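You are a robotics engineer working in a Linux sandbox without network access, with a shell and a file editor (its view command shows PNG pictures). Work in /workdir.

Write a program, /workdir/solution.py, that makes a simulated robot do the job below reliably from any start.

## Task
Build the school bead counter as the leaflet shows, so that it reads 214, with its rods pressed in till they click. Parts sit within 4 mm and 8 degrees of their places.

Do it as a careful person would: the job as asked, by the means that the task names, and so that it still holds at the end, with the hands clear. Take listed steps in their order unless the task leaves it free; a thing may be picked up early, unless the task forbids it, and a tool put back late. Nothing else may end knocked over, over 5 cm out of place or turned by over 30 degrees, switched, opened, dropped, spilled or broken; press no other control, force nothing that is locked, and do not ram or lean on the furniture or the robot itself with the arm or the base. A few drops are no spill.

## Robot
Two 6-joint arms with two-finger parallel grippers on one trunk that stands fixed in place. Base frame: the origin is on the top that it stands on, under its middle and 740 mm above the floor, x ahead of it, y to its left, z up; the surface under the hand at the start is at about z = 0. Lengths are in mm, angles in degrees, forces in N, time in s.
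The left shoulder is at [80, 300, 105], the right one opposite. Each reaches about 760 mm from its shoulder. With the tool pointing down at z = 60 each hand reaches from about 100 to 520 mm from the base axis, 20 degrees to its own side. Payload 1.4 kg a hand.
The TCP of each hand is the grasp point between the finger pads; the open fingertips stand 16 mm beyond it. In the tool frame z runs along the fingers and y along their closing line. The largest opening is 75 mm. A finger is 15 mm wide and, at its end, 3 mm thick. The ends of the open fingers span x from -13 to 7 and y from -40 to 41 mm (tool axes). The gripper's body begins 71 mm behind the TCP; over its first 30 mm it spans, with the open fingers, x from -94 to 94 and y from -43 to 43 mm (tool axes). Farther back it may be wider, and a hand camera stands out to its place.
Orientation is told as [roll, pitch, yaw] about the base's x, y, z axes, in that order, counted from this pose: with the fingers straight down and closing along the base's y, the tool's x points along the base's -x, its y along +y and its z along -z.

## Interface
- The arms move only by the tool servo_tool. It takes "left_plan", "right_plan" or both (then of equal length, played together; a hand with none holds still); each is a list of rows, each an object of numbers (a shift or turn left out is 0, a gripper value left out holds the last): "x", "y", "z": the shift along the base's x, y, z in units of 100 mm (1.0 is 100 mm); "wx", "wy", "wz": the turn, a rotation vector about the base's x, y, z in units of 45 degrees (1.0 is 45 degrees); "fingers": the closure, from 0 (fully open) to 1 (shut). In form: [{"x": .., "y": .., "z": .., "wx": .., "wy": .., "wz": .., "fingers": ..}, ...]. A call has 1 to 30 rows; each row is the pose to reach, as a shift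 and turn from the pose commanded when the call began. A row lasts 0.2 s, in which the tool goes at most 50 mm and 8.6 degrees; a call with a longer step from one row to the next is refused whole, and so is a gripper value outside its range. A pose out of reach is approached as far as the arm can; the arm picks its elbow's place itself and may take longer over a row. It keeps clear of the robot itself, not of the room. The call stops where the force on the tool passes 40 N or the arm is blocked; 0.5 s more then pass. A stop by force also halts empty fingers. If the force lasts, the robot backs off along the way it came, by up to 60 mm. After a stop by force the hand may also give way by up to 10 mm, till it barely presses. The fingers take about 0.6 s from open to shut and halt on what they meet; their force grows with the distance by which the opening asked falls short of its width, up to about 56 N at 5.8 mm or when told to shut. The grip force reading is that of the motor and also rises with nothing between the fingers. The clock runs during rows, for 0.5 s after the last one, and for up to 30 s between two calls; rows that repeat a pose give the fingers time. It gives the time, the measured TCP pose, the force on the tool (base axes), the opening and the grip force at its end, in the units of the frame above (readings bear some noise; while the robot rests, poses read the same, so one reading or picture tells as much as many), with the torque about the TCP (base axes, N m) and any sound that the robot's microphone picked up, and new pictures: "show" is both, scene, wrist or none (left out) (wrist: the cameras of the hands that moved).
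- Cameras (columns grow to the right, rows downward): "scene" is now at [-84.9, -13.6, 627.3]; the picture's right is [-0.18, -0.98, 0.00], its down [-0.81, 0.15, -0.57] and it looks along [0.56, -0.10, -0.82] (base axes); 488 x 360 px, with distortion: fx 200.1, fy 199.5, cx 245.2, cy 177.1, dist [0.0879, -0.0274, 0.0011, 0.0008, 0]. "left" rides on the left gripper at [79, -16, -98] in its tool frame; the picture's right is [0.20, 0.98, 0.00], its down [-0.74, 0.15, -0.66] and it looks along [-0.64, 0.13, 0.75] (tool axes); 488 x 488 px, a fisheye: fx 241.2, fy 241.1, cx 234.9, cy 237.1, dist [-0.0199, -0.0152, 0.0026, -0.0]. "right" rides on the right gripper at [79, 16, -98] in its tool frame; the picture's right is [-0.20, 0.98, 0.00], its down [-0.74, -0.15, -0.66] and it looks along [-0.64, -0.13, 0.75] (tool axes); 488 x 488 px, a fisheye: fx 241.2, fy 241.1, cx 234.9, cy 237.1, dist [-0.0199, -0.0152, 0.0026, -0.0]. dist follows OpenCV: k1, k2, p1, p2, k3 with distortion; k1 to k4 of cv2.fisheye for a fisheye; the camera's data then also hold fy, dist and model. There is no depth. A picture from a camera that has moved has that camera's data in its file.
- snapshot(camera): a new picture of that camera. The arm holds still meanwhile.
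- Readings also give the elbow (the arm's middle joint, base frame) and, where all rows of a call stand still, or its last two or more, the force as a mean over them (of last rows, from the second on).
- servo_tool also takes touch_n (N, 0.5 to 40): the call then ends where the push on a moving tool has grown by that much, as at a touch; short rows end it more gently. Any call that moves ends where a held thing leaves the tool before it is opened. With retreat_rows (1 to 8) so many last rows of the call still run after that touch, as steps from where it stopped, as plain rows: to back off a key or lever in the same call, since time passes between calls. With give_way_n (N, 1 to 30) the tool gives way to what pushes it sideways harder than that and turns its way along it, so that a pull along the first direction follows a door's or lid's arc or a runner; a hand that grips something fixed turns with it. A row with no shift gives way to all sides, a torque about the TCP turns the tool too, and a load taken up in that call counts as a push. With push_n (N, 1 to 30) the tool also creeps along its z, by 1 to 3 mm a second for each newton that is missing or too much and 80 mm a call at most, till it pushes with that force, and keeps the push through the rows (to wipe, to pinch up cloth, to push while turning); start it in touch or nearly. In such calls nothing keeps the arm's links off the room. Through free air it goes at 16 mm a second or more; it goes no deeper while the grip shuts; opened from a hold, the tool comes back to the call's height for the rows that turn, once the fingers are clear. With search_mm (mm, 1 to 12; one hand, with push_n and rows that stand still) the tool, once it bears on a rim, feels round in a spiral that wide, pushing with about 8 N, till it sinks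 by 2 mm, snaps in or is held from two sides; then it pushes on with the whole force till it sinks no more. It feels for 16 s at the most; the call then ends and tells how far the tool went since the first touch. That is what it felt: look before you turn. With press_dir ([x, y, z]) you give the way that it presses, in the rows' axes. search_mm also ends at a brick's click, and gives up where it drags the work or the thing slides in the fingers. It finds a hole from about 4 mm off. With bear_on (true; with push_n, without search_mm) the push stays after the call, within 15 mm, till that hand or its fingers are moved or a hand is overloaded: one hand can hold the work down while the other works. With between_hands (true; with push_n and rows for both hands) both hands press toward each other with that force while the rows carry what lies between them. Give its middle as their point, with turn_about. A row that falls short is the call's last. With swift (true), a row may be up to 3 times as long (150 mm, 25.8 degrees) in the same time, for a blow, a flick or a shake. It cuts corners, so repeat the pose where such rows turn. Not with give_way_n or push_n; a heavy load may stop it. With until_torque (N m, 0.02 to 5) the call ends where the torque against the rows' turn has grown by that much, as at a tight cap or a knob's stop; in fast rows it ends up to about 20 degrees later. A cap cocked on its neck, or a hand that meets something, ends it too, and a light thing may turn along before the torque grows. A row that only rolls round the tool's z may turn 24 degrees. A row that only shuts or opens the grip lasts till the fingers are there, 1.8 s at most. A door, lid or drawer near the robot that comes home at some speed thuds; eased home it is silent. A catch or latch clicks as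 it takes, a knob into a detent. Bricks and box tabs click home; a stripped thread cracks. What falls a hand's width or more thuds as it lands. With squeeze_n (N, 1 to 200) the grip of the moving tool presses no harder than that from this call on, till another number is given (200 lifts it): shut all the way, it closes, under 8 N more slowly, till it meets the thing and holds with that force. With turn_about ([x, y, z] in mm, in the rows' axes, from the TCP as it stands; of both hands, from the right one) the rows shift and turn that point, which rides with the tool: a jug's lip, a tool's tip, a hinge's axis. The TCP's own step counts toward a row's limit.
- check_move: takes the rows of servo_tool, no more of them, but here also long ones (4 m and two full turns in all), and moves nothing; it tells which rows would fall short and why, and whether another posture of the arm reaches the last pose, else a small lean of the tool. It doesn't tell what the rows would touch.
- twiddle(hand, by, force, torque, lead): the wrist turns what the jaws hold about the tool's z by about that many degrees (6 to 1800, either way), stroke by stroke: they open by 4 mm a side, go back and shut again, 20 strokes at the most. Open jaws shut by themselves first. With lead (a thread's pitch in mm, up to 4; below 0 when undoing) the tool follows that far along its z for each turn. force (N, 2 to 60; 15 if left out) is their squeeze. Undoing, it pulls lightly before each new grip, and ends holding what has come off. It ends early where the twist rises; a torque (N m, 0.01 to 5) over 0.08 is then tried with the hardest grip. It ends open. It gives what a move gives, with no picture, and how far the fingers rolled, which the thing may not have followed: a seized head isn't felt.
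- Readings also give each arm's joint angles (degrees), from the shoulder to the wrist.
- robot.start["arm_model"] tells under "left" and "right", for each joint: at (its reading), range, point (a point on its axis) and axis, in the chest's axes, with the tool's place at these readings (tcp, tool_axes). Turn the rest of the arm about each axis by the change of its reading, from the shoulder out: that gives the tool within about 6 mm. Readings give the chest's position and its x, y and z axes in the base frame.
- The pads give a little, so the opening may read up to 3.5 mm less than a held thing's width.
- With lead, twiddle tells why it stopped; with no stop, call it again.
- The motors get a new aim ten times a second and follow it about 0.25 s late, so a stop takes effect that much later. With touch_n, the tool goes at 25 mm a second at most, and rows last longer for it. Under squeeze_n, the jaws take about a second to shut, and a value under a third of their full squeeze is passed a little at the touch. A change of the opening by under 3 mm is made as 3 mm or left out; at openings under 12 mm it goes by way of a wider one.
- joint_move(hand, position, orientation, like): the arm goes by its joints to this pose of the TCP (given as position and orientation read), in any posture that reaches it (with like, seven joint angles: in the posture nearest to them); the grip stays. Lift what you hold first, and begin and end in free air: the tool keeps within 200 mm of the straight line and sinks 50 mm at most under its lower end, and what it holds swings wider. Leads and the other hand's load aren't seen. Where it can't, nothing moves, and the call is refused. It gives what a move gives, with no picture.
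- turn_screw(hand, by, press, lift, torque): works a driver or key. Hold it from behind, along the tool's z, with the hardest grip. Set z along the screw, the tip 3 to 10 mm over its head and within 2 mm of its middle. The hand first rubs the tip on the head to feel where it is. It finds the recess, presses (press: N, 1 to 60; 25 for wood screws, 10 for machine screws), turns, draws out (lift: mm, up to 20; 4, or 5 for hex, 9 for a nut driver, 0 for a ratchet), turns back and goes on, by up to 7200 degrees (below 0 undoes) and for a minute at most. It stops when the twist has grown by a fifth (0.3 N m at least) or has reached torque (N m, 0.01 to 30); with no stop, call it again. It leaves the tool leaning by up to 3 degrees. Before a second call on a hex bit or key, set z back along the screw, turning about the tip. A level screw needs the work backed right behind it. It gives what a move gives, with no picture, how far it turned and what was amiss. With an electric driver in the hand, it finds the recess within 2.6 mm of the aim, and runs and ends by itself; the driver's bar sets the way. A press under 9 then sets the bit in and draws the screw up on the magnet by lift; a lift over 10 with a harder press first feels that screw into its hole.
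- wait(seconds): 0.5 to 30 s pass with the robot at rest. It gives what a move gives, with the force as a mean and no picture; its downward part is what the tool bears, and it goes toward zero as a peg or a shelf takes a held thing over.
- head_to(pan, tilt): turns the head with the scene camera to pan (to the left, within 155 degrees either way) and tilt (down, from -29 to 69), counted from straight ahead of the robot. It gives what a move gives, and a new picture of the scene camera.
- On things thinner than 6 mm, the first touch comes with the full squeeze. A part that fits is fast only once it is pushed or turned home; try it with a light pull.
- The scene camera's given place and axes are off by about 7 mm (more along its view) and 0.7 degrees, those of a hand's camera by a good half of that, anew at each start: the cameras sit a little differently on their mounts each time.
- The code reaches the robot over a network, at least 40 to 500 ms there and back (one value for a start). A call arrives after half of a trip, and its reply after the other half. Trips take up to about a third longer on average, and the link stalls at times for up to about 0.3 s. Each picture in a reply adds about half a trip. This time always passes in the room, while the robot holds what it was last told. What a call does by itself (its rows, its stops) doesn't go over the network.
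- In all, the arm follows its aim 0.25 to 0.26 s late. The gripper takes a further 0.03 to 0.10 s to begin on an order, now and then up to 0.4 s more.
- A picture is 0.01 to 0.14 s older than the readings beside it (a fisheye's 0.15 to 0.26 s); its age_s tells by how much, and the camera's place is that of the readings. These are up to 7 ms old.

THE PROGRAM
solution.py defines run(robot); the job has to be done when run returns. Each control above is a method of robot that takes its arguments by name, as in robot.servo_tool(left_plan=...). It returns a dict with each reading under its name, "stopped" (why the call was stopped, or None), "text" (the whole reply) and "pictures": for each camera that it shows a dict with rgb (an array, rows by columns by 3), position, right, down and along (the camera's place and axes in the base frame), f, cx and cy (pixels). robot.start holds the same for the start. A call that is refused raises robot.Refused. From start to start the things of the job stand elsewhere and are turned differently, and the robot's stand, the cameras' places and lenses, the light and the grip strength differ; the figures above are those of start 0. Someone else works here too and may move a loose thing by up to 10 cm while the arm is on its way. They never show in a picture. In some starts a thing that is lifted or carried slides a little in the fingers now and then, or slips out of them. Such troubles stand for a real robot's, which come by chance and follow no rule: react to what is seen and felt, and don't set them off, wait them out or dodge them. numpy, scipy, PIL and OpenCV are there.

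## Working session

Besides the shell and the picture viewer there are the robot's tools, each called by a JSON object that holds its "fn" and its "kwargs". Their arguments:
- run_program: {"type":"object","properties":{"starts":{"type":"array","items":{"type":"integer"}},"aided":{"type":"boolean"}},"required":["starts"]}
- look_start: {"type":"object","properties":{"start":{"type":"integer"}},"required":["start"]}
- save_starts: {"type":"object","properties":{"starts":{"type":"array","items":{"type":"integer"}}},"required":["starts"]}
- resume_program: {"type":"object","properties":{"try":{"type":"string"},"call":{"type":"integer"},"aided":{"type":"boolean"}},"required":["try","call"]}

Start 0 reads:
time_s: 0.0
left_position: [399.0, 296.2, 111.5]
left_orientation: [-0.5, 0.8, -0.1]
left_contact_force: [-0.8, 0.3, -0.4]
left_torque: [-0.01, 0.01, -0.01]
left_grip_width: 75.0
left_finger_force: 0.1
left_joint angles: [0.4, 25.7, 0.0, 76.2, 78.9, 89.5, 0.3]
left_elbow: [193.9, 299.1, 342.8]
right_position: [204.3, -624.4, 117.8]
right_orientation: [-1.2, 0.1, -0.3]
right_contact_force: [-0.2, -0.2, -0.2]
right_torque: [-0.04, 0.02, -0.02]
right_grip_width: 75.0
right_finger_force: 0.0
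right_joint angles: [-59.5, 22.0, 0.0, 79.9, 77.1, 90.7, -59.2]
right_elbow: [120.0, -403.0, 349.9]
chest position: [0.1, -0.0, 104.9]
chest axes: [[1.0, 0.0, 0.0], [0.0, 1.0, 0.0], [0.0, 0.0, 1.0]]
head pan, tilt: [-10.3, 55.4]
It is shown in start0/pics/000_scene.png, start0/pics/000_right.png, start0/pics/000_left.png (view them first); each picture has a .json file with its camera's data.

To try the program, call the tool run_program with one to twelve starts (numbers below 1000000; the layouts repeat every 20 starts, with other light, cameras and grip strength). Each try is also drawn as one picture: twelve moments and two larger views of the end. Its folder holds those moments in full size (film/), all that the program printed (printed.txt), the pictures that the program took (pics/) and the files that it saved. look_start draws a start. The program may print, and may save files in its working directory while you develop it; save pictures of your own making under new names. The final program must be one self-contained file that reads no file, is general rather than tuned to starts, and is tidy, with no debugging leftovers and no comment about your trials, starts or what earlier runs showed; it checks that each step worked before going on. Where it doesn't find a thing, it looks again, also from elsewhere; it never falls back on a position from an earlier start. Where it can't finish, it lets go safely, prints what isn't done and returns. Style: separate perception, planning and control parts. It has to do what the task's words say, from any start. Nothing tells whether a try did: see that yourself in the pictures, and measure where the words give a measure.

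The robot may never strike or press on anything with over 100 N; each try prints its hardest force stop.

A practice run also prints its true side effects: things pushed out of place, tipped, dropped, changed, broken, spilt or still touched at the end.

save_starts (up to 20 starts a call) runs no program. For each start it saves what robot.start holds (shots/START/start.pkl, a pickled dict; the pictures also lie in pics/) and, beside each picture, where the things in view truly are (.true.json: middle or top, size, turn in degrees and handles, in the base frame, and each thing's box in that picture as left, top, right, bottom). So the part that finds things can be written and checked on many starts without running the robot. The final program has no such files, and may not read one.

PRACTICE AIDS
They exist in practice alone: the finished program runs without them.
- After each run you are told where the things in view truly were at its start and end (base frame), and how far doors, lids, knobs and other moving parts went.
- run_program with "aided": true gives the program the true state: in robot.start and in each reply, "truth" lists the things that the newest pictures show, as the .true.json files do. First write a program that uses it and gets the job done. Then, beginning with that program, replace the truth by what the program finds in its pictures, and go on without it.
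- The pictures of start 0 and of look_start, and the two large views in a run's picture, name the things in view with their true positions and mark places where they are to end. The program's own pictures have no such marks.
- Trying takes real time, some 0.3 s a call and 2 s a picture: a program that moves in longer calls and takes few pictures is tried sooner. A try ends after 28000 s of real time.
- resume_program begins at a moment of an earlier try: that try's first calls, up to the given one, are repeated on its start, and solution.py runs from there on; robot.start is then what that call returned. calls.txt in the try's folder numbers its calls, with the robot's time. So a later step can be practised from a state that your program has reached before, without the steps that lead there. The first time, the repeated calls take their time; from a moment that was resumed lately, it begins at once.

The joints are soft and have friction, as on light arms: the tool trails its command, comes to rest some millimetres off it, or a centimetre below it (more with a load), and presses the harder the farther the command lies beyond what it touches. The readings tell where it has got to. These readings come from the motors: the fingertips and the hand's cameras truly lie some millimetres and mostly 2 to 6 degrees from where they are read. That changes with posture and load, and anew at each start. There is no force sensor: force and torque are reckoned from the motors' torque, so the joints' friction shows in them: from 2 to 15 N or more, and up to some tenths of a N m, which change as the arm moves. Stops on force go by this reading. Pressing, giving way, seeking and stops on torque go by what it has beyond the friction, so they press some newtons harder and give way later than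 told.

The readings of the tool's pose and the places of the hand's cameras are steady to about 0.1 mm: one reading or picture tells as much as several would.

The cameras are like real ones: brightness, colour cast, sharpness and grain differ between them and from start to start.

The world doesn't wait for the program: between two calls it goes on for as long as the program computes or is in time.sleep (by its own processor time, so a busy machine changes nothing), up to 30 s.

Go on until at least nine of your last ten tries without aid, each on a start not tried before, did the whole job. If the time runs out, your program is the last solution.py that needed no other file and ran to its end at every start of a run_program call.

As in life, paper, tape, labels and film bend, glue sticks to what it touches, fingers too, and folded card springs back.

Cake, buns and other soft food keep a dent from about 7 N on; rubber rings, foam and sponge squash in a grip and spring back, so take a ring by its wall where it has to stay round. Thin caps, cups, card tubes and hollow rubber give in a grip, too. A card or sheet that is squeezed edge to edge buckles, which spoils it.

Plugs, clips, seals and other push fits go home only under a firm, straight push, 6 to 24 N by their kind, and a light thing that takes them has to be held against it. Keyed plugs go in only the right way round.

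```bash
cd /workdir && ls -laR . | head -50 && cat start0/pics/*.json && nproc && free -g && python3 -c "import cv2, numpy, scipy; print(cv2.__version__, numpy.__version__, scipy.__version__)"
```

```text
.:
total 16
drwxr-xr-x  4 agent agent 4096 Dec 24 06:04 .
drwxr-xr-x 22 root  root  4096 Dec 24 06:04 ..
drwxr-xr-x  2 agent agent 4096 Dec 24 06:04 pics
drwxr-xr-x  3 agent agent 4096 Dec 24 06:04 start0

./pics:
total 8
drwxr-xr-x 2 agent agent 4096 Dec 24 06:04 .
drwxr-xr-x 4 agent agent 4096 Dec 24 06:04 ..

./start0:
total 12
drwxr-xr-x 3 agent agent 4096 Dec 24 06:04 .
drwxr-xr-x 4 agent agent 4096 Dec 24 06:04 ..
drwxr-xr-x 2 agent agent 4096 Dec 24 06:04 pics

./start0/pics:
total 800
drwxr-xr-x 2 agent agent   4096 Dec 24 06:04 .
drwxr-xr-x 3 agent agent   4096 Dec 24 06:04 ..
-rw-r--r-- 1 agent agent    269 Jan  1  1970 000_left.json
-rw-r--r-- 1 agent agent 259345 Jan  1  1970 000_left.png
-rw-r--r-- 1 agent agent    271 Jan  1  1970 000_right.json
-rw-r--r-- 1 agent agent 272672 Jan  1  1970 000_right.png
-rw-r--r-- 1 agent agent    273 Jan  1  1970 000_scene.json
-rw-r--r-- 1 agent agent 261949 Jan  1  1970 000_scene.png
{"position": [321.4, 280.0, 210.8], "right": [-0.2017, 0.9794, -0.0054], "down": [0.7478, 0.1576, 0.645], "along": [0.6326, 0.126, -0.7642], "f": 241.2, "cx": 234.9, "cy": 237.1, "fy": 241.1, "dist": [-0.0199, -0.0152, 0.0026, -0.0], "model": "fisheye", "age_s": 0.188}{"position": [126.3, -605.2, 215.5], "right": [0.2083, 0.9778, -0.0218], "down": [0.7387, -0.1427, 0.6587], "along": [0.641, -0.1534, -0.752], "f": 241.2, "cx": 234.9, "cy": 237.1, "fy": 241.1, "dist": [-0.0199, -0.0152, 0.0026, -0.0], "model": "fisheye", "age_s": 0.223}{"position": [-84.9, -13.6, 627.3], "right": [-0.1785, -0.9839, 0.0], "down": [-0.8103, 0.147, -0.5673], "along":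 [0.5582, -0.1013, -0.8235], "f": 200.1, "cx": 245.2, "cy": 177.1, "fy": 199.5, "dist": [0.0879, -0.0274, 0.0011, 0.0008, 0], "model": "radial", "age_s": 0.046}2
               total        used        free      shared  buff/cache   available
Mem:               3           0           3           0           0           3
Swap:              0           0           0
4.12.0 2.3.5 1.16.1
```

View /workdir/start0/pics/000_scene.png

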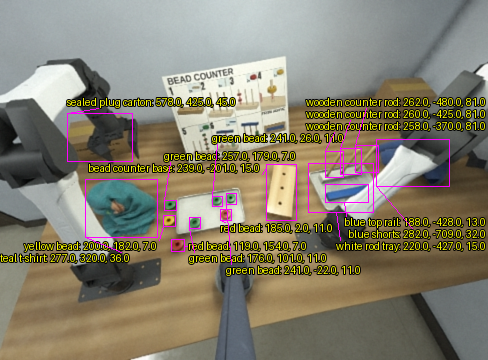

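View /workdir/start0/pics/000_right.png

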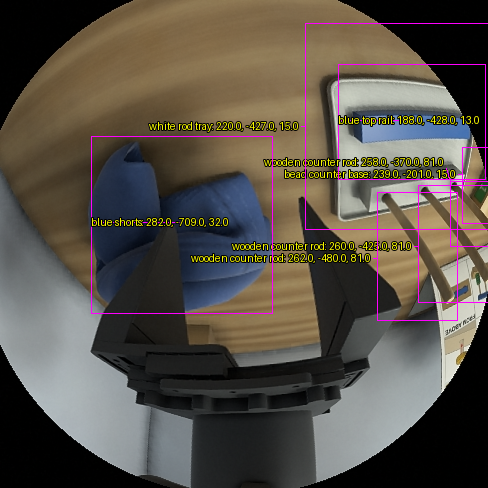

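View /workdir/start0/pics/000_left.png

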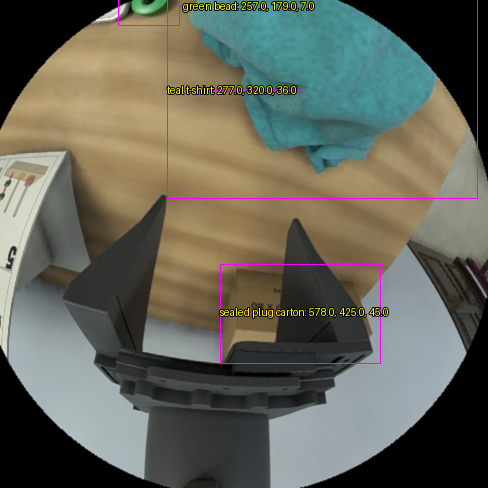

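{"fn": "save_starts", "kwargs": {"starts": [0,1,2,3,4,5,6,7,8,9,10,11,12,13,14,15,16,17,18,19]}}

```text
shots/0: start.pkl, pics/000_scene.true.json, pics/000_right.true.json, pics/000_left.true.json
shots/1: start.pkl, pics/000_scene.true.json, pics/000_right.true.json, pics/000_left.true.json
shots/2: start.pkl, pics/000_scene.true.json, pics/000_right.true.json, pics/000_left.true.json
shots/3: start.pkl, pics/000_scene.true.json, pics/000_right.true.json, pics/000_left.true.json
shots/4: start.pkl, pics/000_scene.true.json, pics/000_right.true.json, pics/000_left.true.json
shots/5: start.pkl, pics/000_scene.true.json, pics/000_right.true.json, pics/000_left.true.json
shots/6: start.pkl, pics/000_scene.true.json, pics/000_right.true.json, pics/000_left.true.json
shots/7: start.pkl, pics/000_scene.true.json, pics/000_right.true.json, pics/000_left.true.json
shots/8: start.pkl, pics/000_scene.true.json, pics/000_right.true.json, pics/000_left.true.json
shots/9: start.pkl, pics/000_scene.true.json, pics/000_right.true.json, pics/000_left.true.json
shots/10: start.pkl, pics/000_scene.true.json, pics/000_right.true.json, pics/000_left.true.json
shots/11: start.pkl, pics/000_scene.true.json, pics/000_right.true.json, pics/000_left.true.json
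shots/12: start.pkl, pics/000_scene.true.json, pics/000_right.true.json, pics/000_left.true.json
shots/13: start.pkl, pics/000_scene.true.json, pics/000_right.true.json, pics/000_left.true.json
shots/14: start.pkl, pics/000_scene.true.json, pics/000_right.true.json, pics/000_left.true.json
shots/15: start.pkl, pics/000_scene.true.json, pics/000_right.true.json, pics/000_left.true.json
shots/16: start.pkl, pics/000_scene.true.json, pics/000_right.true.json, pics/000_left.true.json
shots/17: start.pkl, pics/000_scene.true.json, pics/000_right.true.json, pics/000_left.true.json
shots/18: start.pkl, pics/000_scene.true.json, pics/000_right.true.json, pics/000_left.true.json
shots/19: start.pkl, pics/000_scene.true.json, pics/000_right.true.json, pics/000_left.true.json
```

```bash
cd /workdir && ls -la shots/0 shots/0/pics && cat shots/0/pics/000_scene.true.json && python3 -c "
import pickle
s=pickle.load(open('shots/0/start.pkl','rb'))
for k,v in s.items():
    if k=='pictures':
        for c,p in v.items():
            print(c,{a:(b if a!='rgb' else b.shape) for a,b in p.items()})
    else: print(k,':',v)
"
```

```text
shots/0:
total 1928
drwxr-xr-x  3 agent agent    4096 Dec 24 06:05 .
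drwxr-xr-x 22 agent agent    4096 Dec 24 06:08 ..
drwxr-xr-x  2 agent agent    4096 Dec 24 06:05 pics
-rw-r--r--  1 agent agent 1960935 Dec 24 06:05 start.pkl

shots/0/pics:
total 808
drwxr-xr-x 2 agent agent   4096 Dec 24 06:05 .
drwxr-xr-x 3 agent agent   4096 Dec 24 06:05 ..
-rw-r--r-- 1 agent agent    269 Jan  1  1970 000_left.json
-rw-r--r-- 1 agent agent 270140 Jan  1  1970 000_left.png
-rw-r--r-- 1 agent agent   2721 Jan  1  1970 000_left.true.json
-rw-r--r-- 1 agent agent    271 Jan  1  1970 000_right.json
-rw-r--r-- 1 agent agent 272983 Jan  1  1970 000_right.png
-rw-r--r-- 1 agent agent   2835 Jan  1  1970 000_right.true.json
-rw-r--r-- 1 agent agent    273 Jan  1  1970 000_scene.json
-rw-r--r-- 1 agent agent 248918 Jan  1  1970 000_scene.png
-rw-r--r-- 1 agent agent   3097 Jan  1  1970 000_scene.true.json
{"time_s": 0.0, "things": [{"name": "bead counter base", "centre": [239.0, -201.0, 15.0], "size": [200.0, 80.0, 30.0], "yaw": -23.0, "tilt": 0, "foot_top_z": [0.0, 30.0], "box": [266, 164, 296, 220]}, {"name": "red bead", "centre": [119.0, 154.0, 7.0], "size": [34.0, 34.0, 13.0], "yaw": -70.0, "tilt": 0, "foot_top_z": [0.0, 13.0], "box": [171, 239, 184, 251]}, {"name": "red bead", "centre": [185.0, 2.0, 11.0], "size": [34.0, 34.0, 13.0], "yaw": -90.0, "tilt": 0, "foot_top_z": [4.0, 17.0], "box": [220, 209, 231, 220]}, {"name": "yellow bead", "centre": [200.0, 182.0, 7.0], "size": [34.0, 34.0, 13.0], "yaw": 8.0, "tilt": 0, "foot_top_z": [0.0, 13.0], "box": [163, 215, 175, 226]}, {"name": "green bead", "centre": [257.0, 179.0, 7.0], "size": [34.0, 34.0, 13.0], "yaw": -72.0, "tilt": 0, "foot_top_z": [0.0, 13.0], "box": [164, 200, 176, 210]}, {"name": "green bead", "centre": [176.0, 101.0, 11.0], "size": [34.0, 34.0, 13.0], "yaw": 90.0, "tilt": 0, "foot_top_z": [4.0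, 17.0], "box": [189, 217, 200, 228]}, {"name": "green bead", "centre": [241.0, 26.0, 11.0], "size": [34.0, 34.0, 13.0], "yaw": -90.0, "tilt": 0, "foot_top_z": [4.0, 17.0], "box": [212, 196, 222, 206]}, {"name": "green bead", "centre": [241.0, -22.0, 11.0], "size": [34.0, 34.0, 13.0], "yaw": -90.0, "tilt": 0, "foot_top_z": [4.0, 17.0], "box": [226, 193, 236, 204]}, {"name": "blue top rail", "centre": [188.0, -428.0, 13.0], "size": [165.0, 26.0, 18.0], "yaw": -88.0, "tilt": 0, "foot_top_z": [4.0, 22.0], "box": [325, 184, 368, 202]}, {"name": "wooden counter rod", "centre": [258.0, -370.0, 81.0], "size": [10.0, 10.0, 150.0], "yaw": -88.0, "tilt": 0, "foot_top_z": [6.0, 156.0], "box": [325, 151, 343, 177]}, {"name": "wooden counter rod", "centre": [260.0, -425.0, 81.0], "size": [10.0, 10.0, 150.0], "yaw": -88.0, "tilt": 0, "foot_top_z": [6.0, 156.0], "box": [340, 148, 361, 174]}, {"name": "wooden counter rod", "centre": [262.0, -480.0, 81.0], "size": [10.0, 10.0, 150.0], "yaw": -88.0, "tilt": 0, "foot_top_z": [6.0, 156.0], "box": [355, 145, 378, 172]}, {"name": "blue shorts", "centre": [282.0, -709.0, 32.0], "corners": [[361.0, -619.0, 3.0], [225.0, -621.0, 5.0], [211.0, -785.0, 15.0], [387.0, -758.0, 13.0]], "top_z": 115.0, "own_corners": [[246.0, -748.0, 1.0], [362.0, -722.0, 1.0], [316.0, -674.0, 4.0], [284.0, -651.0, 1.0]], "lies_open": 0.23, "neck": [311.0, -605.0, 20.0], "box": [376, 139, 449, 186]}, {"name": "teal t-shirt", "centre": [277.0, 320.0, 36.0], "corners": [[192.0, 364.0, 4.0], [173.0, 248.0, 5.0], [299.0, 240.0, 8.0], [383.0, 372.0, 6.0]], "top_z": 120.0, "own_corners": [[277.0, 239.0, 2.0], [266.0, 313.0, 1.0], [371.0, 368.0, 1.0], [194.0, 265.0, 1.0]], "lies_open": 0.19, "neck": [291.0, 403.0, 5.0], "box": [85, 179, 157, 237]}, {"name": "white rod tray",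 "centre": [220.0, -427.0, 15.0], "size": [210.0, 155.0, 30.0], "yaw": -88.0, "tilt": 0, "foot_top_z": [0.0, 30.0], "box": [308, 163, 373, 212]}, {"name": "sealed plug carton", "centre": [578.0, 425.0, 45.0], "size": [170.0, 120.0, 90.0], "yaw": -84.0, "tilt": 0, "foot_top_z": [0.0, 90.0], "box": [67, 113, 132, 161]}]}stopped : None
text : time_s: 0.0
left_position: [399.0, 296.2, 111.5]
left_orientation: [-0.5, 0.8, -0.1]
left_contact_force: [-0.8, 0.3, -0.4]
left_torque: [-0.01, 0.01, -0.01]
left_grip_width: 75.0
left_finger_force: 0.1
left_joint angles: [0.4, 25.7, 0.0, 76.2, 78.9, 89.5, 0.3]
left_elbow: [193.9, 299.1, 342.8]
right_position: [204.3, -624.4, 117.8]
right_orientation: [-1.2, 0.1, -0.3]
right_contact_force: [-0.2, -0.2, -0.2]
right_torque: [-0.04, 0.02, -0.02]
right_grip_width: 75.0
right_finger_force: 0.0
right_joint angles: [-59.5, 22.0, 0.0, 79.9, 77.1, 90.7, -59.2]
right_elbow: [120.0, -403.0, 349.9]
chest position: [0.1, -0.0, 104.9]
chest axes: [[1.0, 0.0, 0.0], [0.0, 1.0, 0.0], [0.0, 0.0, 1.0]]
head pan, tilt: [-10.3, 55.4]
time_s : 0.0
left_position : [399.0, 296.2, 111.5]
left_orientation : [-0.5, 0.8, -0.1]
left_contact_force : [-0.8, 0.3, -0.4]
left_torque : [-0.01, 0.01, -0.01]
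left_grip_width : 75.0
left_finger_force : 0.1
left_joint angles : [0.4, 25.7, 0.0, 76.2, 78.9, 89.5, 0.3]
left_elbow : [193.9, 299.1, 342.8]
right_position : [204.3, -624.4, 117.8]
right_orientation : [-1.2, 0.1, -0.3]
right_contact_force : [-0.2, -0.2, -0.2]
right_torque : [-0.04, 0.02, -0.02]
right_grip_width : 75.0
right_finger_force : 0.0
right_joint angles : [-59.5, 22.0, 0.0, 79.9, 77.1, 90.7, -59.2]
right_elbow : [120.0, -403.0, 349.9]
chest position : [0.1, -0.0, 104.9]
chest axes : [[1.0, 0.0, 0.0], [0.0, 1.0, 0.0], [0.0, 0.0, 1.0]]
head pan, tilt : [-10.3, 55.4]
scene {'position': array([-84.9, -13.6, 627.3]), 'right': array([-0.1785, -0.9839,  0.    ]), 'down': array([-0.8103,  0.147 , -0.5673]), 'along': array([ 0.5582, -0.1013, -0.8235]), 'f': 200.1, 'cx': 245.2, 'cy': 177.1, 'fy': 199.5, 'dist': array([ 0.0879, -0.0274,  0.0011,  0.0008,  0.    ]), 'model': 'radial', 'age_s': 0.046, 'rgb': (360, 488, 3)}
right {'position': array([ 126.3, -605.2,  215.5]), 'right': array([ 0.2083,  0.9778, -0.0218]), 'down': array([ 0.7387, -0.1427,  0.6587]), 'along': array([ 0.641 , -0.1534, -0.752 ]), 'f': 241.2, 'cx': 234.9, 'cy': 237.1, 'fy': 241.1, 'dist': array([-0.0199, -0.0152,  0.0026, -0.    ]), 'model': 'fisheye', 'age_s': 0.223, 'rgb': (488, 488, 3)}
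left {'position': array([321.4, 280. , 210.8]), 'right': array([-0.2017,  0.9794, -0.0054]), 'down': array([0.7478, 0.1576, 0.645 ]), 'along': array([ 0.6326,  0.126 , -0.7642]), 'f': 241.2, 'cx': 234.9, 'cy': 237.1, 'fy': 241.1, 'dist': array([-0.0199, -0.0152,  0.0026, -0.    ]), 'model': 'fisheye', 'age_s': 0.188, 'rgb': (488, 488, 3)}
arm_model : {'left': {'at': [0.37, 25.68, 0.0, 76.22, 78.94, 89.54, 0.31], 'range': [[-148.0, 173.0], [-88.0, 118.0], [0.0, 0.0], [2.0, 175.0], [-88.0, 88.0], [2.0, 178.0], [-118.0, 118.0]], 'point': [[60.0, 300.0, -40.9], [80.0, 299.8, 0.0], [80.0, 299.8, 0.0], [194.4, 299.1, 238.0], [446.5, 297.5, 246.2], [484.9, 297.2, 171.6], [444.9, 297.2, 136.9]], 'axis': [[0.0, 0.0, -1.0], [0.0065, 1.0, 0.0], [0.0, 0.0, 0.0], [0.0065, 1.0, 0.0], [0.0065, 1.0, 0.0], [0.9999, -0.0065, -0.0146], [0.0146, 0.0079, 0.9999]], 'slides': [False, False, False, False, False, False, False], 'tcp': [399.0, 296.2, 6.5], 'tool_axes': [[-0.9999, 0.0011, 0.0146], [0.001, 1.0, -0.008], [-0.0146, -0.0079, -0.9999]]}, 'right': {'at': [-59.52, 22.03, 0.0, 79.89, 77.09, 90.74, -59.22], 'range': [[-148.0, 173.0], [-88.0, 118.0], [0.0, 0.0], [2.0, 175.0], [-88.0, 88.0], [2.0, 178.0], [-118.0, 118.0]], 'point': [[60.0, -300.0, -40.9], [70.2, -317.2, 0.0], [70.2, -317.2, 0.0], [120.4, -402.5, 244.8], [248.2, -619.8, 252.9], [268.9, -655.0, 179.6], [248.8, -621.7, 143.6]], 'axis': [[0.0, 0.0, 1.0], [0.8618, 0.5072, 0.0], [0.0, 0.0, 0.0], [0.8618, 0.5072, 0.0], [0.8618, 0.5072, 0.0], [-0.5071, 0.8617, -0.0173], [-0.0023, -0.0214, -0.9998]], 'slides': [False, False, False, False, False, False, False], 'tcp': [204.5, -624.3, 12.7], 'tool_axes': [[-1.0, 0.0054, 0.0022], [0.0054, 0.9998, -0.0214], [-0.0023, -0.0214, -0.9998]]}}
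```

```bash
cd /workdir && mkdir -p view && python3 -c "
import cv2, numpy as np
im=cv2.imread('shots/0/pics/000_scene.png')
cv2.imwrite('view/a.png',cv2.resize(im[50:280,130:410],None,fx=4,fy=4,interpolation=cv2.INTER_CUBIC))
for k in range(0,20,10):
  ims=[cv2.imread(f'shots/{i}/pics/000_scene.png') for i in range(k,k+10)]
  ims+= [ims[0]*0]*2
  cv2.imwrite(f'view/m{k}.png',np.vstack([np.hstack(ims[j*3:j*3+3]) for j in range(4)]))
"
```

```text
(no output)
```

View /workdir/view/a.png

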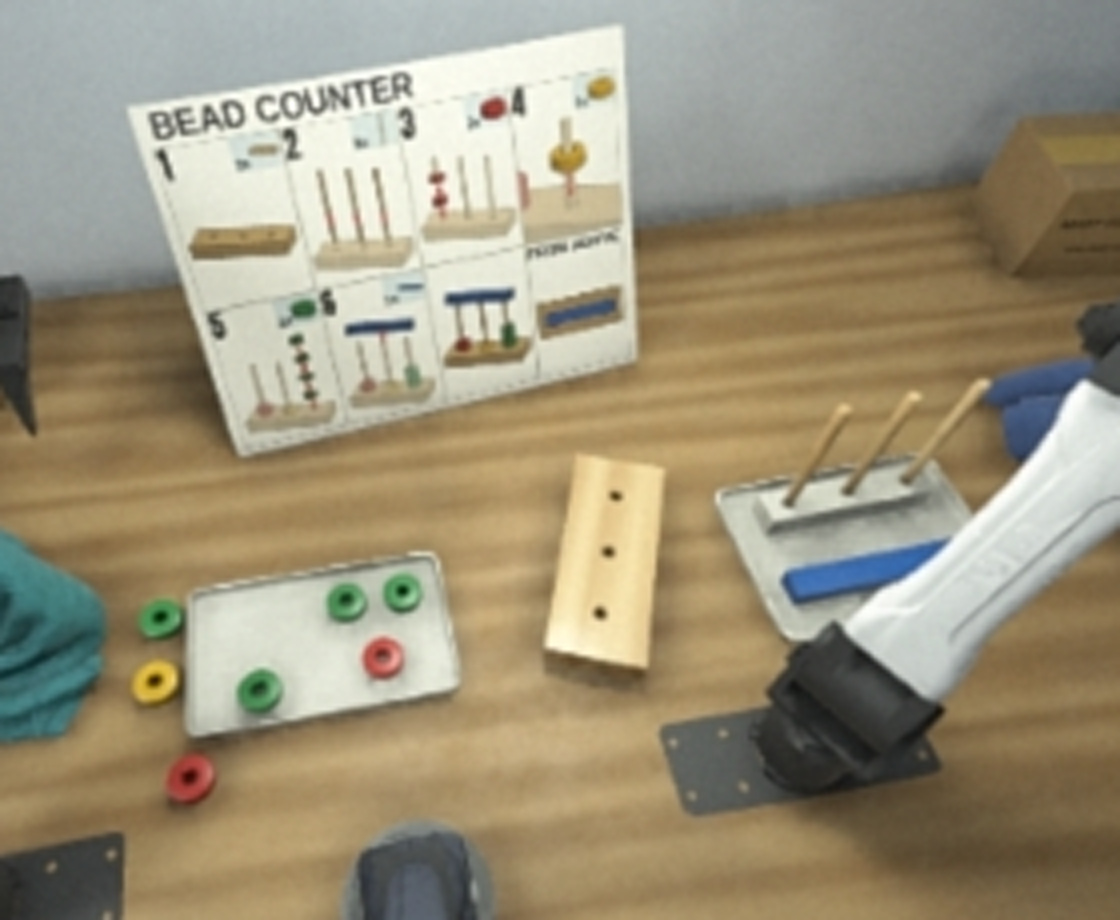

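View /workdir/view/m0.png

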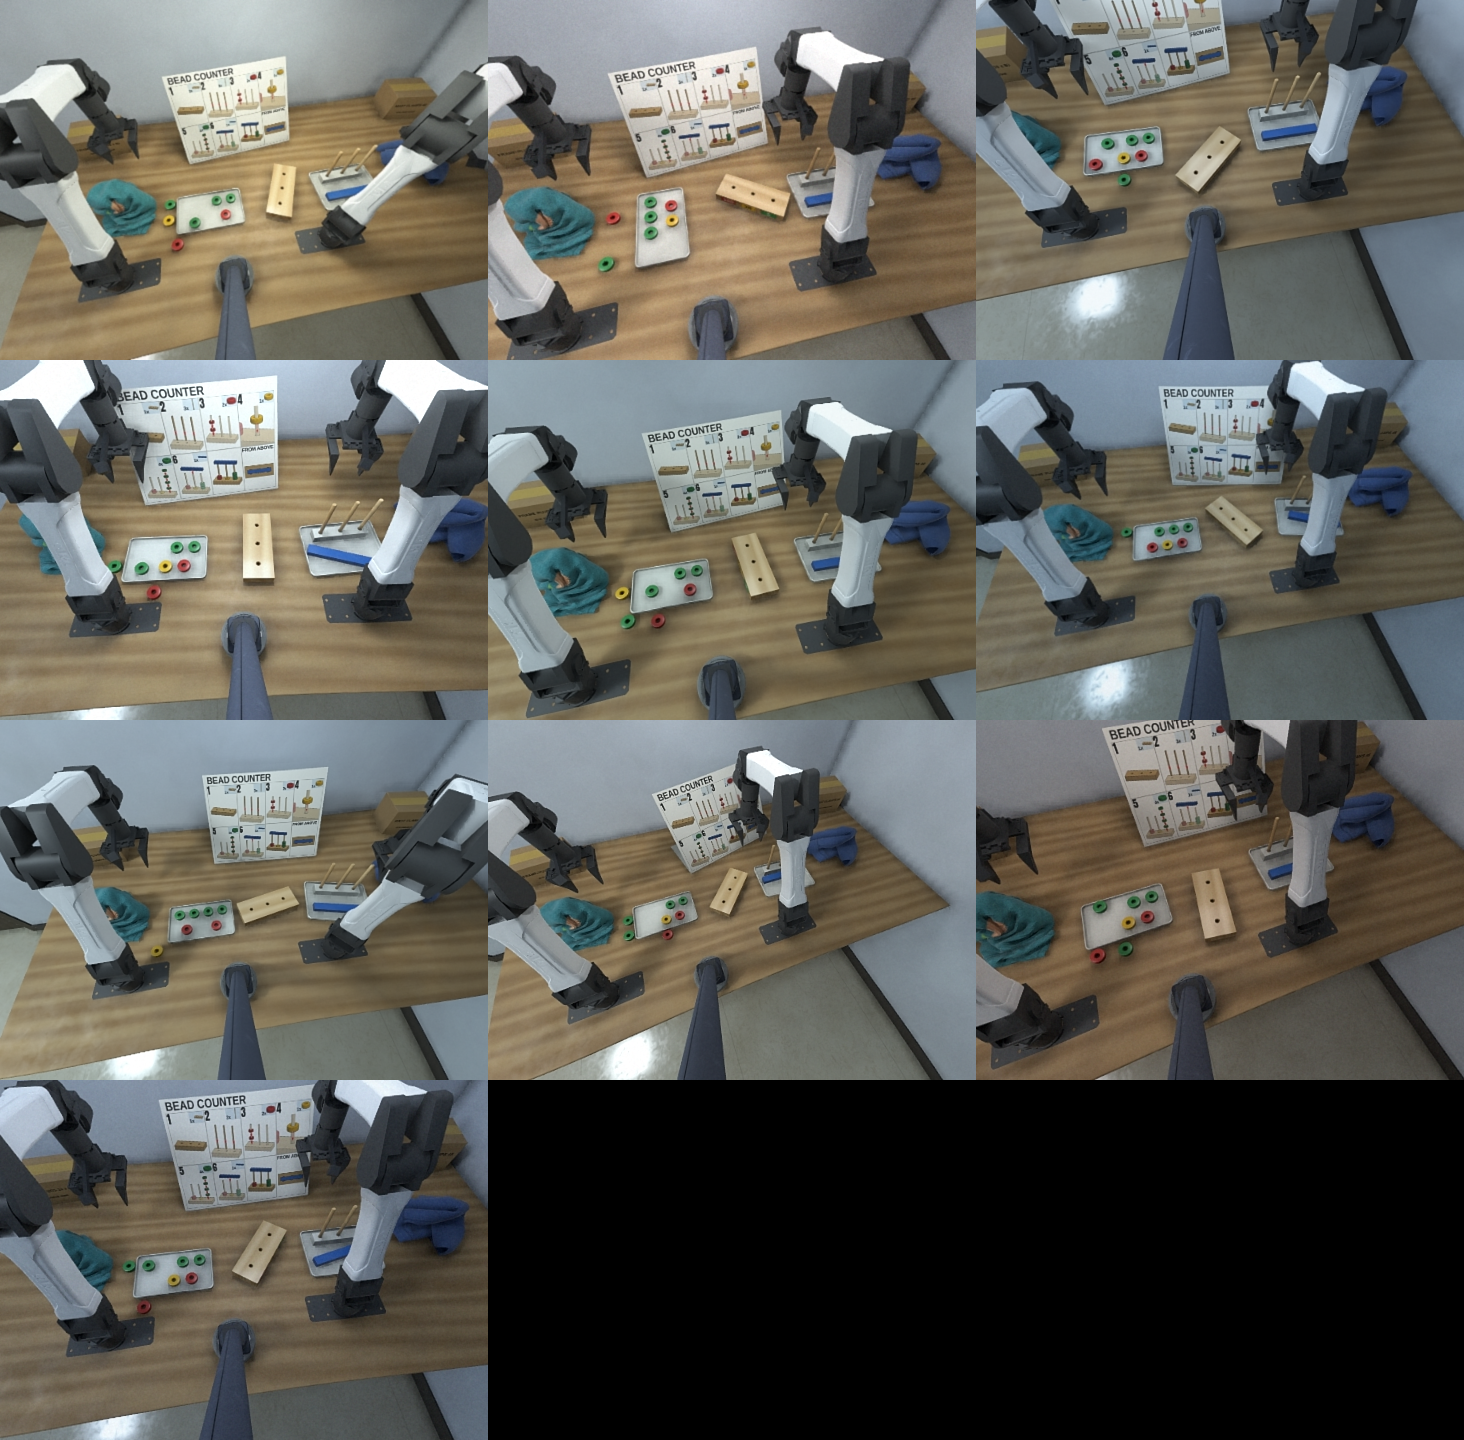

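View /workdir/view/m10.png

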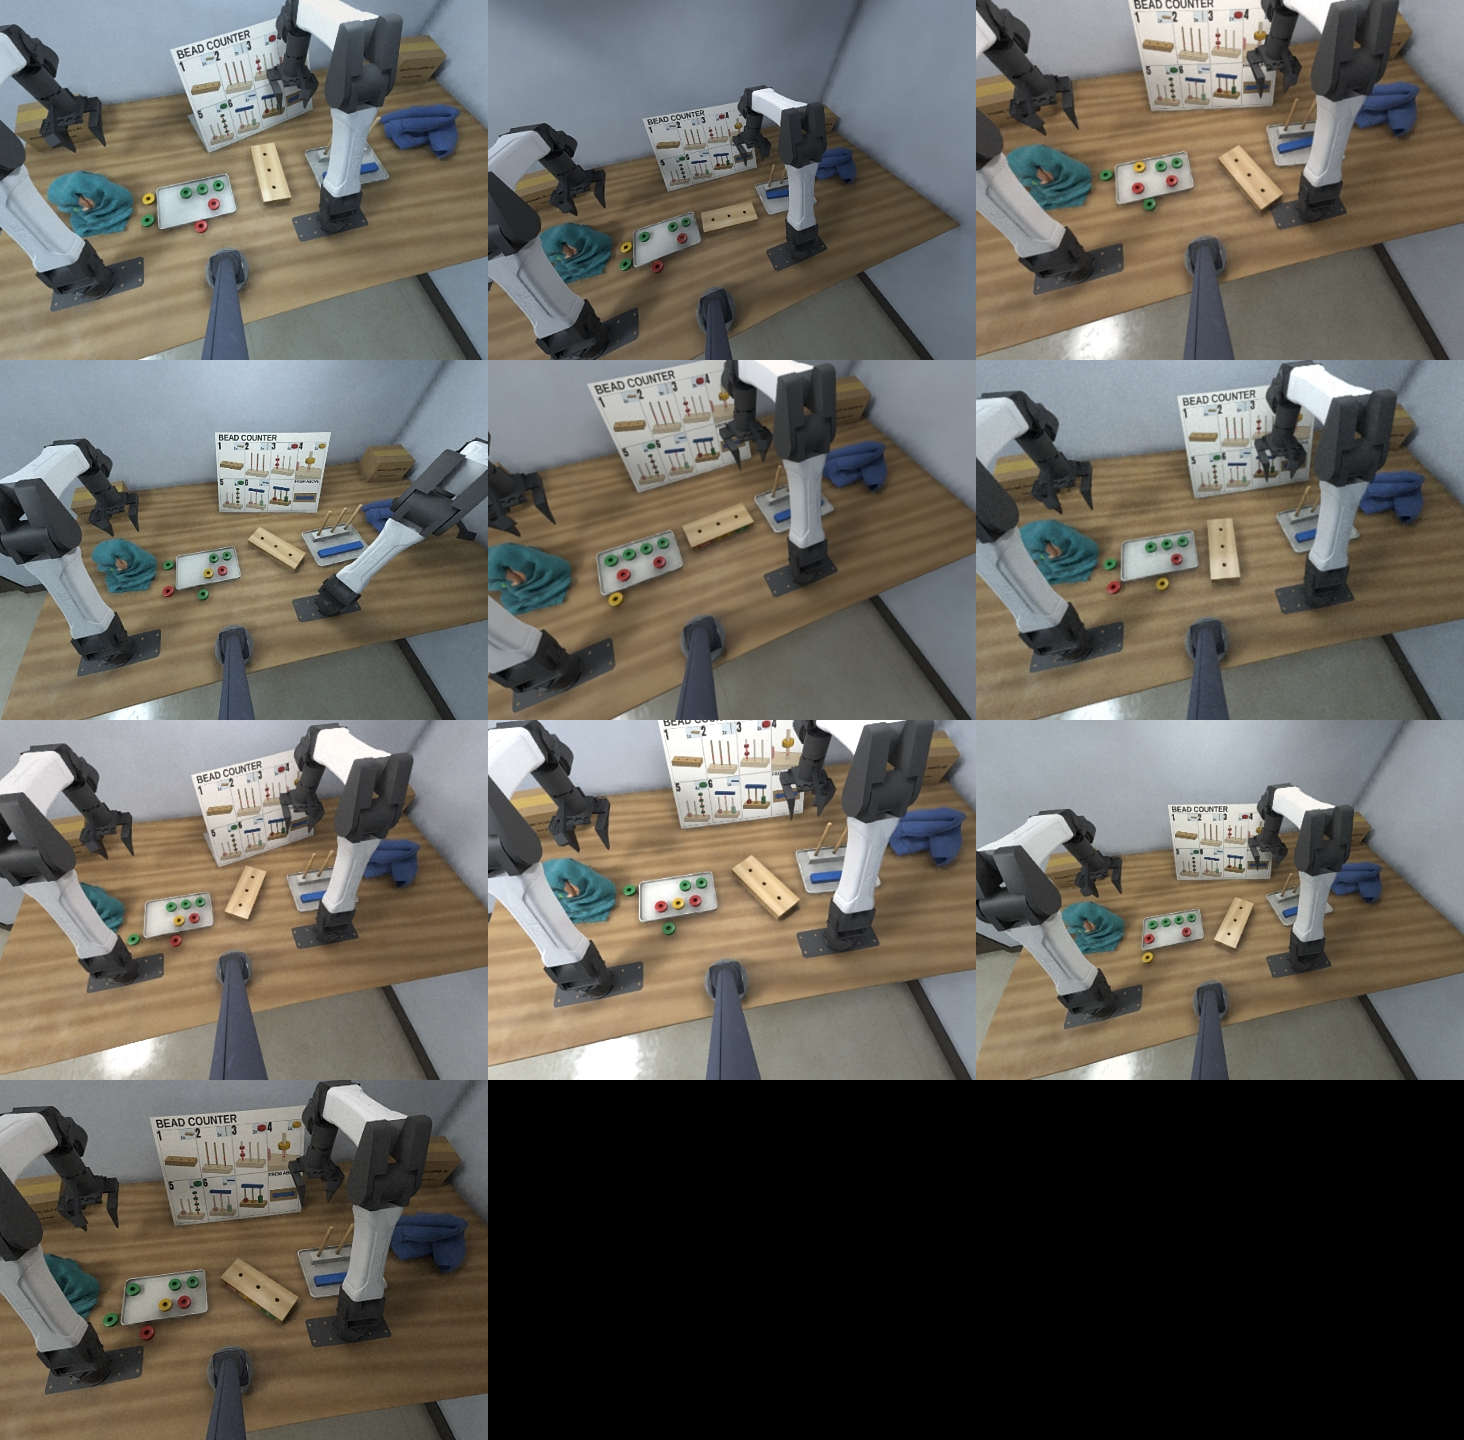

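```bash
cd /workdir && python3 -c "
import json,pickle
for i in range(20):
    t=json.load(open(f'shots/{i}/pics/000_scene.true.json'))['things']
    s=pickle.load(open(f'shots/{i}/start.pkl','rb'))
    print('--',i, 'L',s['left_position'],'R',s['right_position'],'head',s['head pan, tilt'],'cam',s['pictures']['scene']['position'],s['pictures']['scene']['f'],s['pictures']['right']['f'], s['chest position'])
    out=[]
    for x in t:
        n=x['name']
        if 'shirt' in n or 'shorts' in n or 'carton' in n: continue
        c=[int(v) for v in x['centre']]
        if 'bead' in n and 'base' not in n: out.append(f'{n[0]}{c}')
        elif 'rod' in n and 'tray' not in n: out.append(f'rod{c}t{x[\"tilt\"]}')
        else: out.append(f'{n.split()[-1]}{c} yaw{x[\"yaw\"]:.0f}')
    print(' '.join(out).replace(', ',','))
"
```

```text
-- 0 L [399.0, 296.2, 111.5] R [204.3, -624.4, 117.8] head [-10.3, 55.4] cam [-84.9 -13.6 627.3] 200.1 241.2 [0.1, -0.0, 104.9]
base[239,-201,15] yaw-23 r[119,154,7] r[185,2,11] y[200,182,7] g[257,179,7] g[176,101,11] g[241,26,11] g[241,-22,11] rail[188,-428,13] yaw-88 rod[258,-370,81]t0 rod[260,-425,81]t0 rod[262,-480,81]t0 tray[220,-427,15] yaw-88
-- 1 L [396.3, 296.2, 115.7] R [398.0, -296.9, 122.5] head [-12.4, 52.8] cam [-82.5 -16.9 630.9] 246.4 241.2 [-0.1, 0.1, 105.0]
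base[291,-162,15] yaw-124 r[307,227,7] r[311,72,11] y[263,72,11] g[183,232,7] g[239,128,11] g[287,128,11] g[335,128,11] rail[241,-390,13] yaw-90 rod[313,-335,81]t0 rod[313,-390,81]t0 rod[313,-445,81]t0 tray[273,-390,15] yaw-90 w[263,100,7] b[562,-51,133]
-- 2 L [398.0, 296.5, 110.9] R [398.7, -296.8, 117.6] head [-9.6, 67.6] cam [-100.4  -10.1  612.7] 224.8 241.2 [-0.0, -0.1, 105.0]
base[191,-39,15] yaw133 r[228,276,11] r[235,152,11] y[235,200,11] g[169,202,7] g[290,244,11] g[291,176,11] g[291,128,11] rail[241,-290,13] yaw-90 rod[313,-235,81]t0 rod[313,-290,81]t0 rod[313,-345,81]t0 tray[273,-290,15] yaw-90 w[263,200,7]
-- 3 L [398.4, 296.4, 122.6] R [397.9, -296.3, 124.9] head [-2.1, 59.2] cam [-88.3  -2.5 622.5] 248.6 241.2 [-0.0, 0.1, 104.9]
base[234,-47,15] yaw178 r[117,221,7] r[185,152,11] y[185,200,11] g[194,332,7] g[183,261,11] g[241,176,11] g[241,128,11] rail[194,-264,13] yaw73 rod[260,-224,81]t0 rod[264,-279,81]t0 rod[268,-334,81]t0 tray[224,-282,15] yaw-86 b[519,90,133] w[213,200,7]
-- 4 L [397.4, 296.1, 112.0] R [397.2, -296.5, 119.3] head [-10.7, 52.4] cam [-81.7 -14.8 631.4] 245.0 241.2 [-0.1, -0.0, 105.1]
base[279,-137,15] yaw-175 r[167,138,7] r[235,52,11] y[262,232,7] g[251,154,11] g[180,212,7] g[291,76,11] g[291,28,11] rail[241,-390,13] yaw-90 rod[313,-335,81]t0 rod[313,-390,81]t0 rod[313,-445,81]t0 tray[273,-390,15] yaw-90 w[263,100,7] b[577,-98,133]
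-- 5 L [397.8, 296.1, 112.0] R [398.4, -296.6, 118.5] head [-10.3, 61.1] cam [-91.8 -12.4 620.2] 208.4 241.2 [-0.0, 0.0, 104.9]
base[287,-128,15] yaw34 r[235,148,11] r[235,52,11] y[235,100,11] g[308,230,7] g[291,124,11] g[291,76,11] g[291,28,11] rail[247,-400,13] yaw66 rod[317,-342,81]t0 rod[306,-396,81]t0 rod[296,-450,81]t0 tray[267,-388,15] yaw-101 b[559,-155,133] w[263,100,7]
-- 6 L [398.5, 296.1, 109.9] R [214.6, -510.1, 118.8] head [-8.2, 59.0] cam [-88.7 -10.2 622.8] 197.9 241.2 [0.0, -0.0, 104.9]
base[231,-130,15] yaw103 r[185,148,11] r[185,52,11] y[129,237,7] g[241,172,11] g[241,124,11] g[241,76,11] g[241,28,11] rail[188,-369,13] yaw-102 rod[269,-330,81]t0 rod[258,-384,81]t0 rod[246,-437,81]t0 tray[219,-375,15] yaw-102
-- 7 L [398.8, 295.1, 108.7] R [398.6, -296.4, 117.9] head [-20.1, 60.3] cam [-93.9 -24.2 621.2] 183.0 241.2 [-0.0, 0.0, 104.9]
base[267,-155,15] yaw138 r[178,106,7] r[235,52,11] y[235,100,11] g[222,228,7] g[281,226,7] g[291,76,11] g[291,28,11] rail[268,-383,13] yaw89 rod[309,-338,81]t0 rod[306,-393,81]t0 rod[303,-448,81]t0 b[562,-210,133] tray[266,-391,15] yaw-93 w[263,100,7]
-- 8 L [396.8, 296.9, 112.0] R [397.6, -296.6, 119.0] head [-20.8, 60.8] cam [-94.9 -24.8 620.4] 249.7 241.2 [-0.1, -0.1, 105.0]
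base[212,-121,15] yaw172 r[177,184,7] r[235,52,11] y[235,100,11] g[170,120,7] g[308,161,11] g[291,76,11] g[291,28,11] rail[241,-390,13] yaw-90 rod[313,-335,81]t0 rod[313,-390,81]t0 rod[313,-445,81]t0 tray[273,-390,15] yaw-90 b[571,-203,133] w[263,100,7]
-- 9 L [395.7, 296.3, 116.4] R [398.0, -296.7, 119.4] head [-8.1, 62.1] cam [-92.6  -9.6 619. ] 235.9 241.2 [-0.1, 0.1, 104.8]
base[242,-103,15] yaw-36 r[120,227,7] r[185,102,11] y[185,150,11] g[241,222,11] g[248,277,7] g[241,126,11] g[241,78,11] rail[207,-334,13] yaw-77 rod[263,-285,81]t0 rod[263,-340,81]t0 rod[263,-395,81]t0 tray[223,-340,15] yaw-90 b[540,-88,133] w[213,150,7]
-- 10 L [398.2, 296.2, 112.1] R [398.9, -296.6, 118.8] head [-14.6, 58.9] cam [-90.3 -18.2 622.8] 227.9 241.2 [-0.0, -0.1, 104.9]
base[246,-182,15] yaw-4 r[131,47,7] r[185,2,11] y[250,180,7] g[185,185,7] g[241,74,11] g[241,26,11] g[241,-22,11] rail[187,-422,13] yaw-91 rod[261,-369,81]t0 rod[259,-424,81]t0 rod[258,-479,81]t0 b[518,-196,133] tray[219,-423,15] yaw-91
-- 11 L [398.8, 296.8, 113.0] R [397.3, -296.5, 120.2] head [-21.0, 48.9] cam [-82.2 -29.9 636.5] 181.8 241.2 [-0.1, 0.0, 105.1]
base[247,-127,15] yaw83 r[175,140,7] r[235,52,11] y[277,229,7] g[291,172,11] g[221,231,7] g[291,76,11] g[291,28,11] rail[268,-388,13] yaw-101 rod[316,-334,81]t0 rod[311,-388,81]t0 rod[307,-443,81]t0 tray[272,-385,15] yaw-95 b[558,-140,133] w[263,100,7]
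-- 12 L [397.7, 296.3, 127.5] R [397.7, -296.7, 120.4] head [-13.7, 62.9] cam [-95.  -15.9 617.9] 231.0 241.2 [0.2, 0.2, 105.1]
base[190,-168,15] yaw22 r[235,148,11] r[235,52,11] y[303,138,11] g[301,234,7] g[178,122,7] g[291,76,11] g[291,28,11] rail[264,-370,13] yaw-88 rod[317,-326,81]t0 rod[310,-380,81]t0 rod[303,-435,81]t0 tray[271,-375,15] yaw-97 b[578,-145,133] w[263,100,7]
-- 13 L [399.4, 296.3, 109.5] R [198.4, -620.2, 119.3] head [-12.5, 54.5] cam [-84.5 -16.7 628.7] 198.2 241.2 [-0.0, -0.0, 105.0]
base[285,-204,15] yaw41 r[201,182,7] r[235,2,11] y[235,50,11] g[166,73,7] g[298,184,7] g[291,26,11] g[291,-22,11] rail[234,-435,13] yaw-87 rod[303,-376,81]t0 rod[306,-431,81]t0 rod[309,-486,81]t0 tray[266,-433,15] yaw-87
-- 14 L [397.6, 296.0, 109.8] R [399.1, -296.5, 116.1] head [-22.7, 60.6] cam [-95.4 -27.  620.8] 233.9 241.2 [-0.1, -0.1, 105.0]
base[282,-141,15] yaw-87 r[235,148,11] r[235,52,11] y[178,176,7] g[291,172,11] g[291,124,11] g[291,76,11] g[291,28,11] rail[244,-398,13] yaw-88 rod[314,-340,81]t0 rod[316,-395,81]t0 rod[318,-450,81]t0 tray[276,-397,15] yaw-88 b[617,-149,133] w[263,100,7]
-- 15 L [398.0, 296.6, 111.5] R [398.3, -296.8, 118.3] head [-11.3, 59.0] cam [-89.4 -14.1 622.7] 230.3 241.2 [-0.0, 0.0, 105.1]
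base[240,-86,15] yaw173 r[187,226,7] r[235,52,11] y[168,98,7] g[259,239,7] g[291,124,11] g[291,76,11] g[291,28,11] rail[237,-399,13] yaw-85 rod[304,-338,81]t0 rod[309,-393,81]t0 rod[314,-448,81]t0 b[560,-242,133] tray[269,-396,15] yaw-85 w[263,100,7]
-- 16 L [398.9, 296.2, 124.5] R [396.8, -297.2, 125.8] head [-10.9, 61.3] cam [-92.1 -13.1 619.9] 203.0 241.2 [-0.1, 0.0, 105.1]
base[246,-85,15] yaw-32 r[121,163,7] r[185,102,11] y[185,150,11] g[151,287,7] g[241,174,11] g[241,126,11] g[241,78,11] rail[186,-348,13] yaw-90 rod[258,-293,81]t0 rod[258,-348,81]t0 rod[258,-403,81]t0 b[521,-187,133] tray[218,-348,15] yaw-90 w[213,150,7]
-- 17 L [398.0, 296.3, 109.9] R [398.9, -297.5, 116.6] head [-10.3, 61.5] cam [-92.  -12.3 619.2] 246.1 241.2 [-0.0, 0.1, 105.0]
base[244,-149,15] yaw29 r[235,148,11] r[235,52,11] y[235,100,11] g[166,131,7] g[307,236,7] g[291,76,11] g[291,28,11] rail[238,-373,13] yaw-94 rod[313,-323,81]t0 rod[310,-378,81]t0 rod[306,-433,81]t0 tray[270,-375,15] yaw-94 b[614,-143,133] w[263,100,7]
-- 18 L [396.7, 296.2, 111.3] R [398.7, -296.3, 118.4] head [-11.4, 53.6] cam [-83.2 -15.5 629.8] 185.2 241.2 [0.0, 0.0, 104.9]
base[236,-130,15] yaw-36 r[237,183,11] r[235,52,11] y[171,187,7] g[291,172,11] g[291,124,11] g[291,76,11] g[291,28,11] rail[243,-405,13] yaw-82 rod[307,-341,81]t0 rod[314,-396,81]t0 rod[322,-450,81]t0 tray[275,-401,15] yaw-82 b[560,-154,133] w[263,100,7]
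-- 19 L [397.1, 296.7, 110.3] R [397.6, -296.6, 116.8] head [-9.1, 57.5] cam [-87.  -11.7 624.7] 250.0 241.2 [0.0, 0.0, 104.9]
base[190,-97,15] yaw-136 r[120,193,7] r[185,102,11] y[185,150,11] g[243,235,11] g[168,283,7] g[241,126,11] g[241,78,11] rail[191,-340,13] yaw-90 rod[263,-285,81]t0 rod[263,-340,81]t0 rod[263,-395,81]t0 tray[223,-340,15] yaw-90 w[213,150,7] b[553,-82,133]
```

{"fn": "look_start", "kwargs": {"start": 1}}

```text
time_s: 0.0
left_position: [396.3, 296.2, 115.7]
left_orientation: [-0.3, 1.4, 0.0]
left_contact_force: [-0.8, -0.7, 0.3]
left_torque: [0.01, 0.01, -0.02]
left_grip_width: 74.9
left_finger_force: 0.0
left_joint angles: [0.4, 25.6, 0.0, 75.4, 80.3, 89.7, 0.4]
left_elbow: [193.9, 298.9, 343.1]
right_position: [398.0, -296.9, 122.5]
right_orientation: [0.2, 1.8, 0.1]
right_contact_force: [0.8, 0.0, 0.0]
right_torque: [-0.07, 0.01, 0.01]
right_grip_width: 74.9
right_finger_force: 0.1
right_joint angles: [0.4, 26.7, 0.0, 72.5, 82.7, 89.8, 0.3]
right_elbow: [199.1, -299.0, 341.0]
chest position: [-0.1, 0.1, 105.0]
chest axes: [[1.0, 0.0, 0.0], [0.0, 1.0, 0.0], [0.0, 0.0, 1.0]]
head pan, tilt: [-12.4, 52.8]
pictures: runs/002_start1/pics/000_scene.png, runs/002_start1/pics/000_right.png, runs/002_start1/pics/000_left.png
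```

```bash
cd /workdir && ls -R runs | head -30; python3 -c "
import cv2, numpy as np
ims=[cv2.imread(f'runs/002_start1/pics/000_{c}.png') for c in ['scene','right','left']]
ims[0]=np.vstack([ims[0],np.zeros((128,488,3),np.uint8)])
cv2.imwrite('view/a.png',np.hstack(ims))
a=cv2.imread('shots/1/pics/000_scene.png')[150:240,210:330]
b=cv2.imread('shots/14/pics/000_scene.png')[120:210,180:300]
cv2.imwrite('view/b.png',cv2.resize(np.hstack([a,b]),None,fx=6,fy=6,interpolation=cv2.INTER_CUBIC))
"; cat shots/1/pics/000_scene.true.json | python3 -c "
import json,sys
for t in json.load(sys.stdin)['things']:
    if 'white' in t['name'] or 'leaflet' in t['name'] or t['name'][0]=='b': print(t)"
```

```text
runs:
002_start1

runs/002_start1:
pics

runs/002_start1/pics:
000_left.json
000_left.png
000_right.json
000_right.png
000_scene.json
000_scene.png
{'name': 'bead counter base', 'centre': [291.0, -162.0, 15.0], 'size': [200.0, 80.0, 30.0], 'yaw': -124.0, 'tilt': 0, 'foot_top_z': [0.0, 30.0], 'box': [228, 173, 302, 221]}
{'name': 'blue top rail', 'centre': [241.0, -390.0, 13.0], 'size': [165.0, 26.0, 18.0], 'yaw': -90.0, 'tilt': 0, 'foot_top_z': [4.0, 22.0], 'box': [316, 192, 345, 208]}
{'name': 'white rod tray', 'centre': [273.0, -390.0, 15.0], 'size': [210.0, 155.0, 30.0], 'yaw': -90.0, 'tilt': 0, 'foot_top_z': [0.0, 30.0], 'box': [298, 166, 387, 220]}
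{'name': 'white bead tray', 'centre': [263.0, 100.0, 7.0], 'size': [215.0, 130.0, 13.0], 'yaw': 0.0, 'tilt': 0, 'foot_top_z': [0.0, 13.0], 'box': [147, 187, 202, 268]}
{'name': 'bead counter leaflet', 'centre': [562.0, -51.0, 133.0], 'size': [420.0, 193.0, 265.0], 'yaw': -80.0, 'tilt': 0, 'foot_top_z': [0.0, 265.0], 'box': [119, 45, 280, 178]}
```

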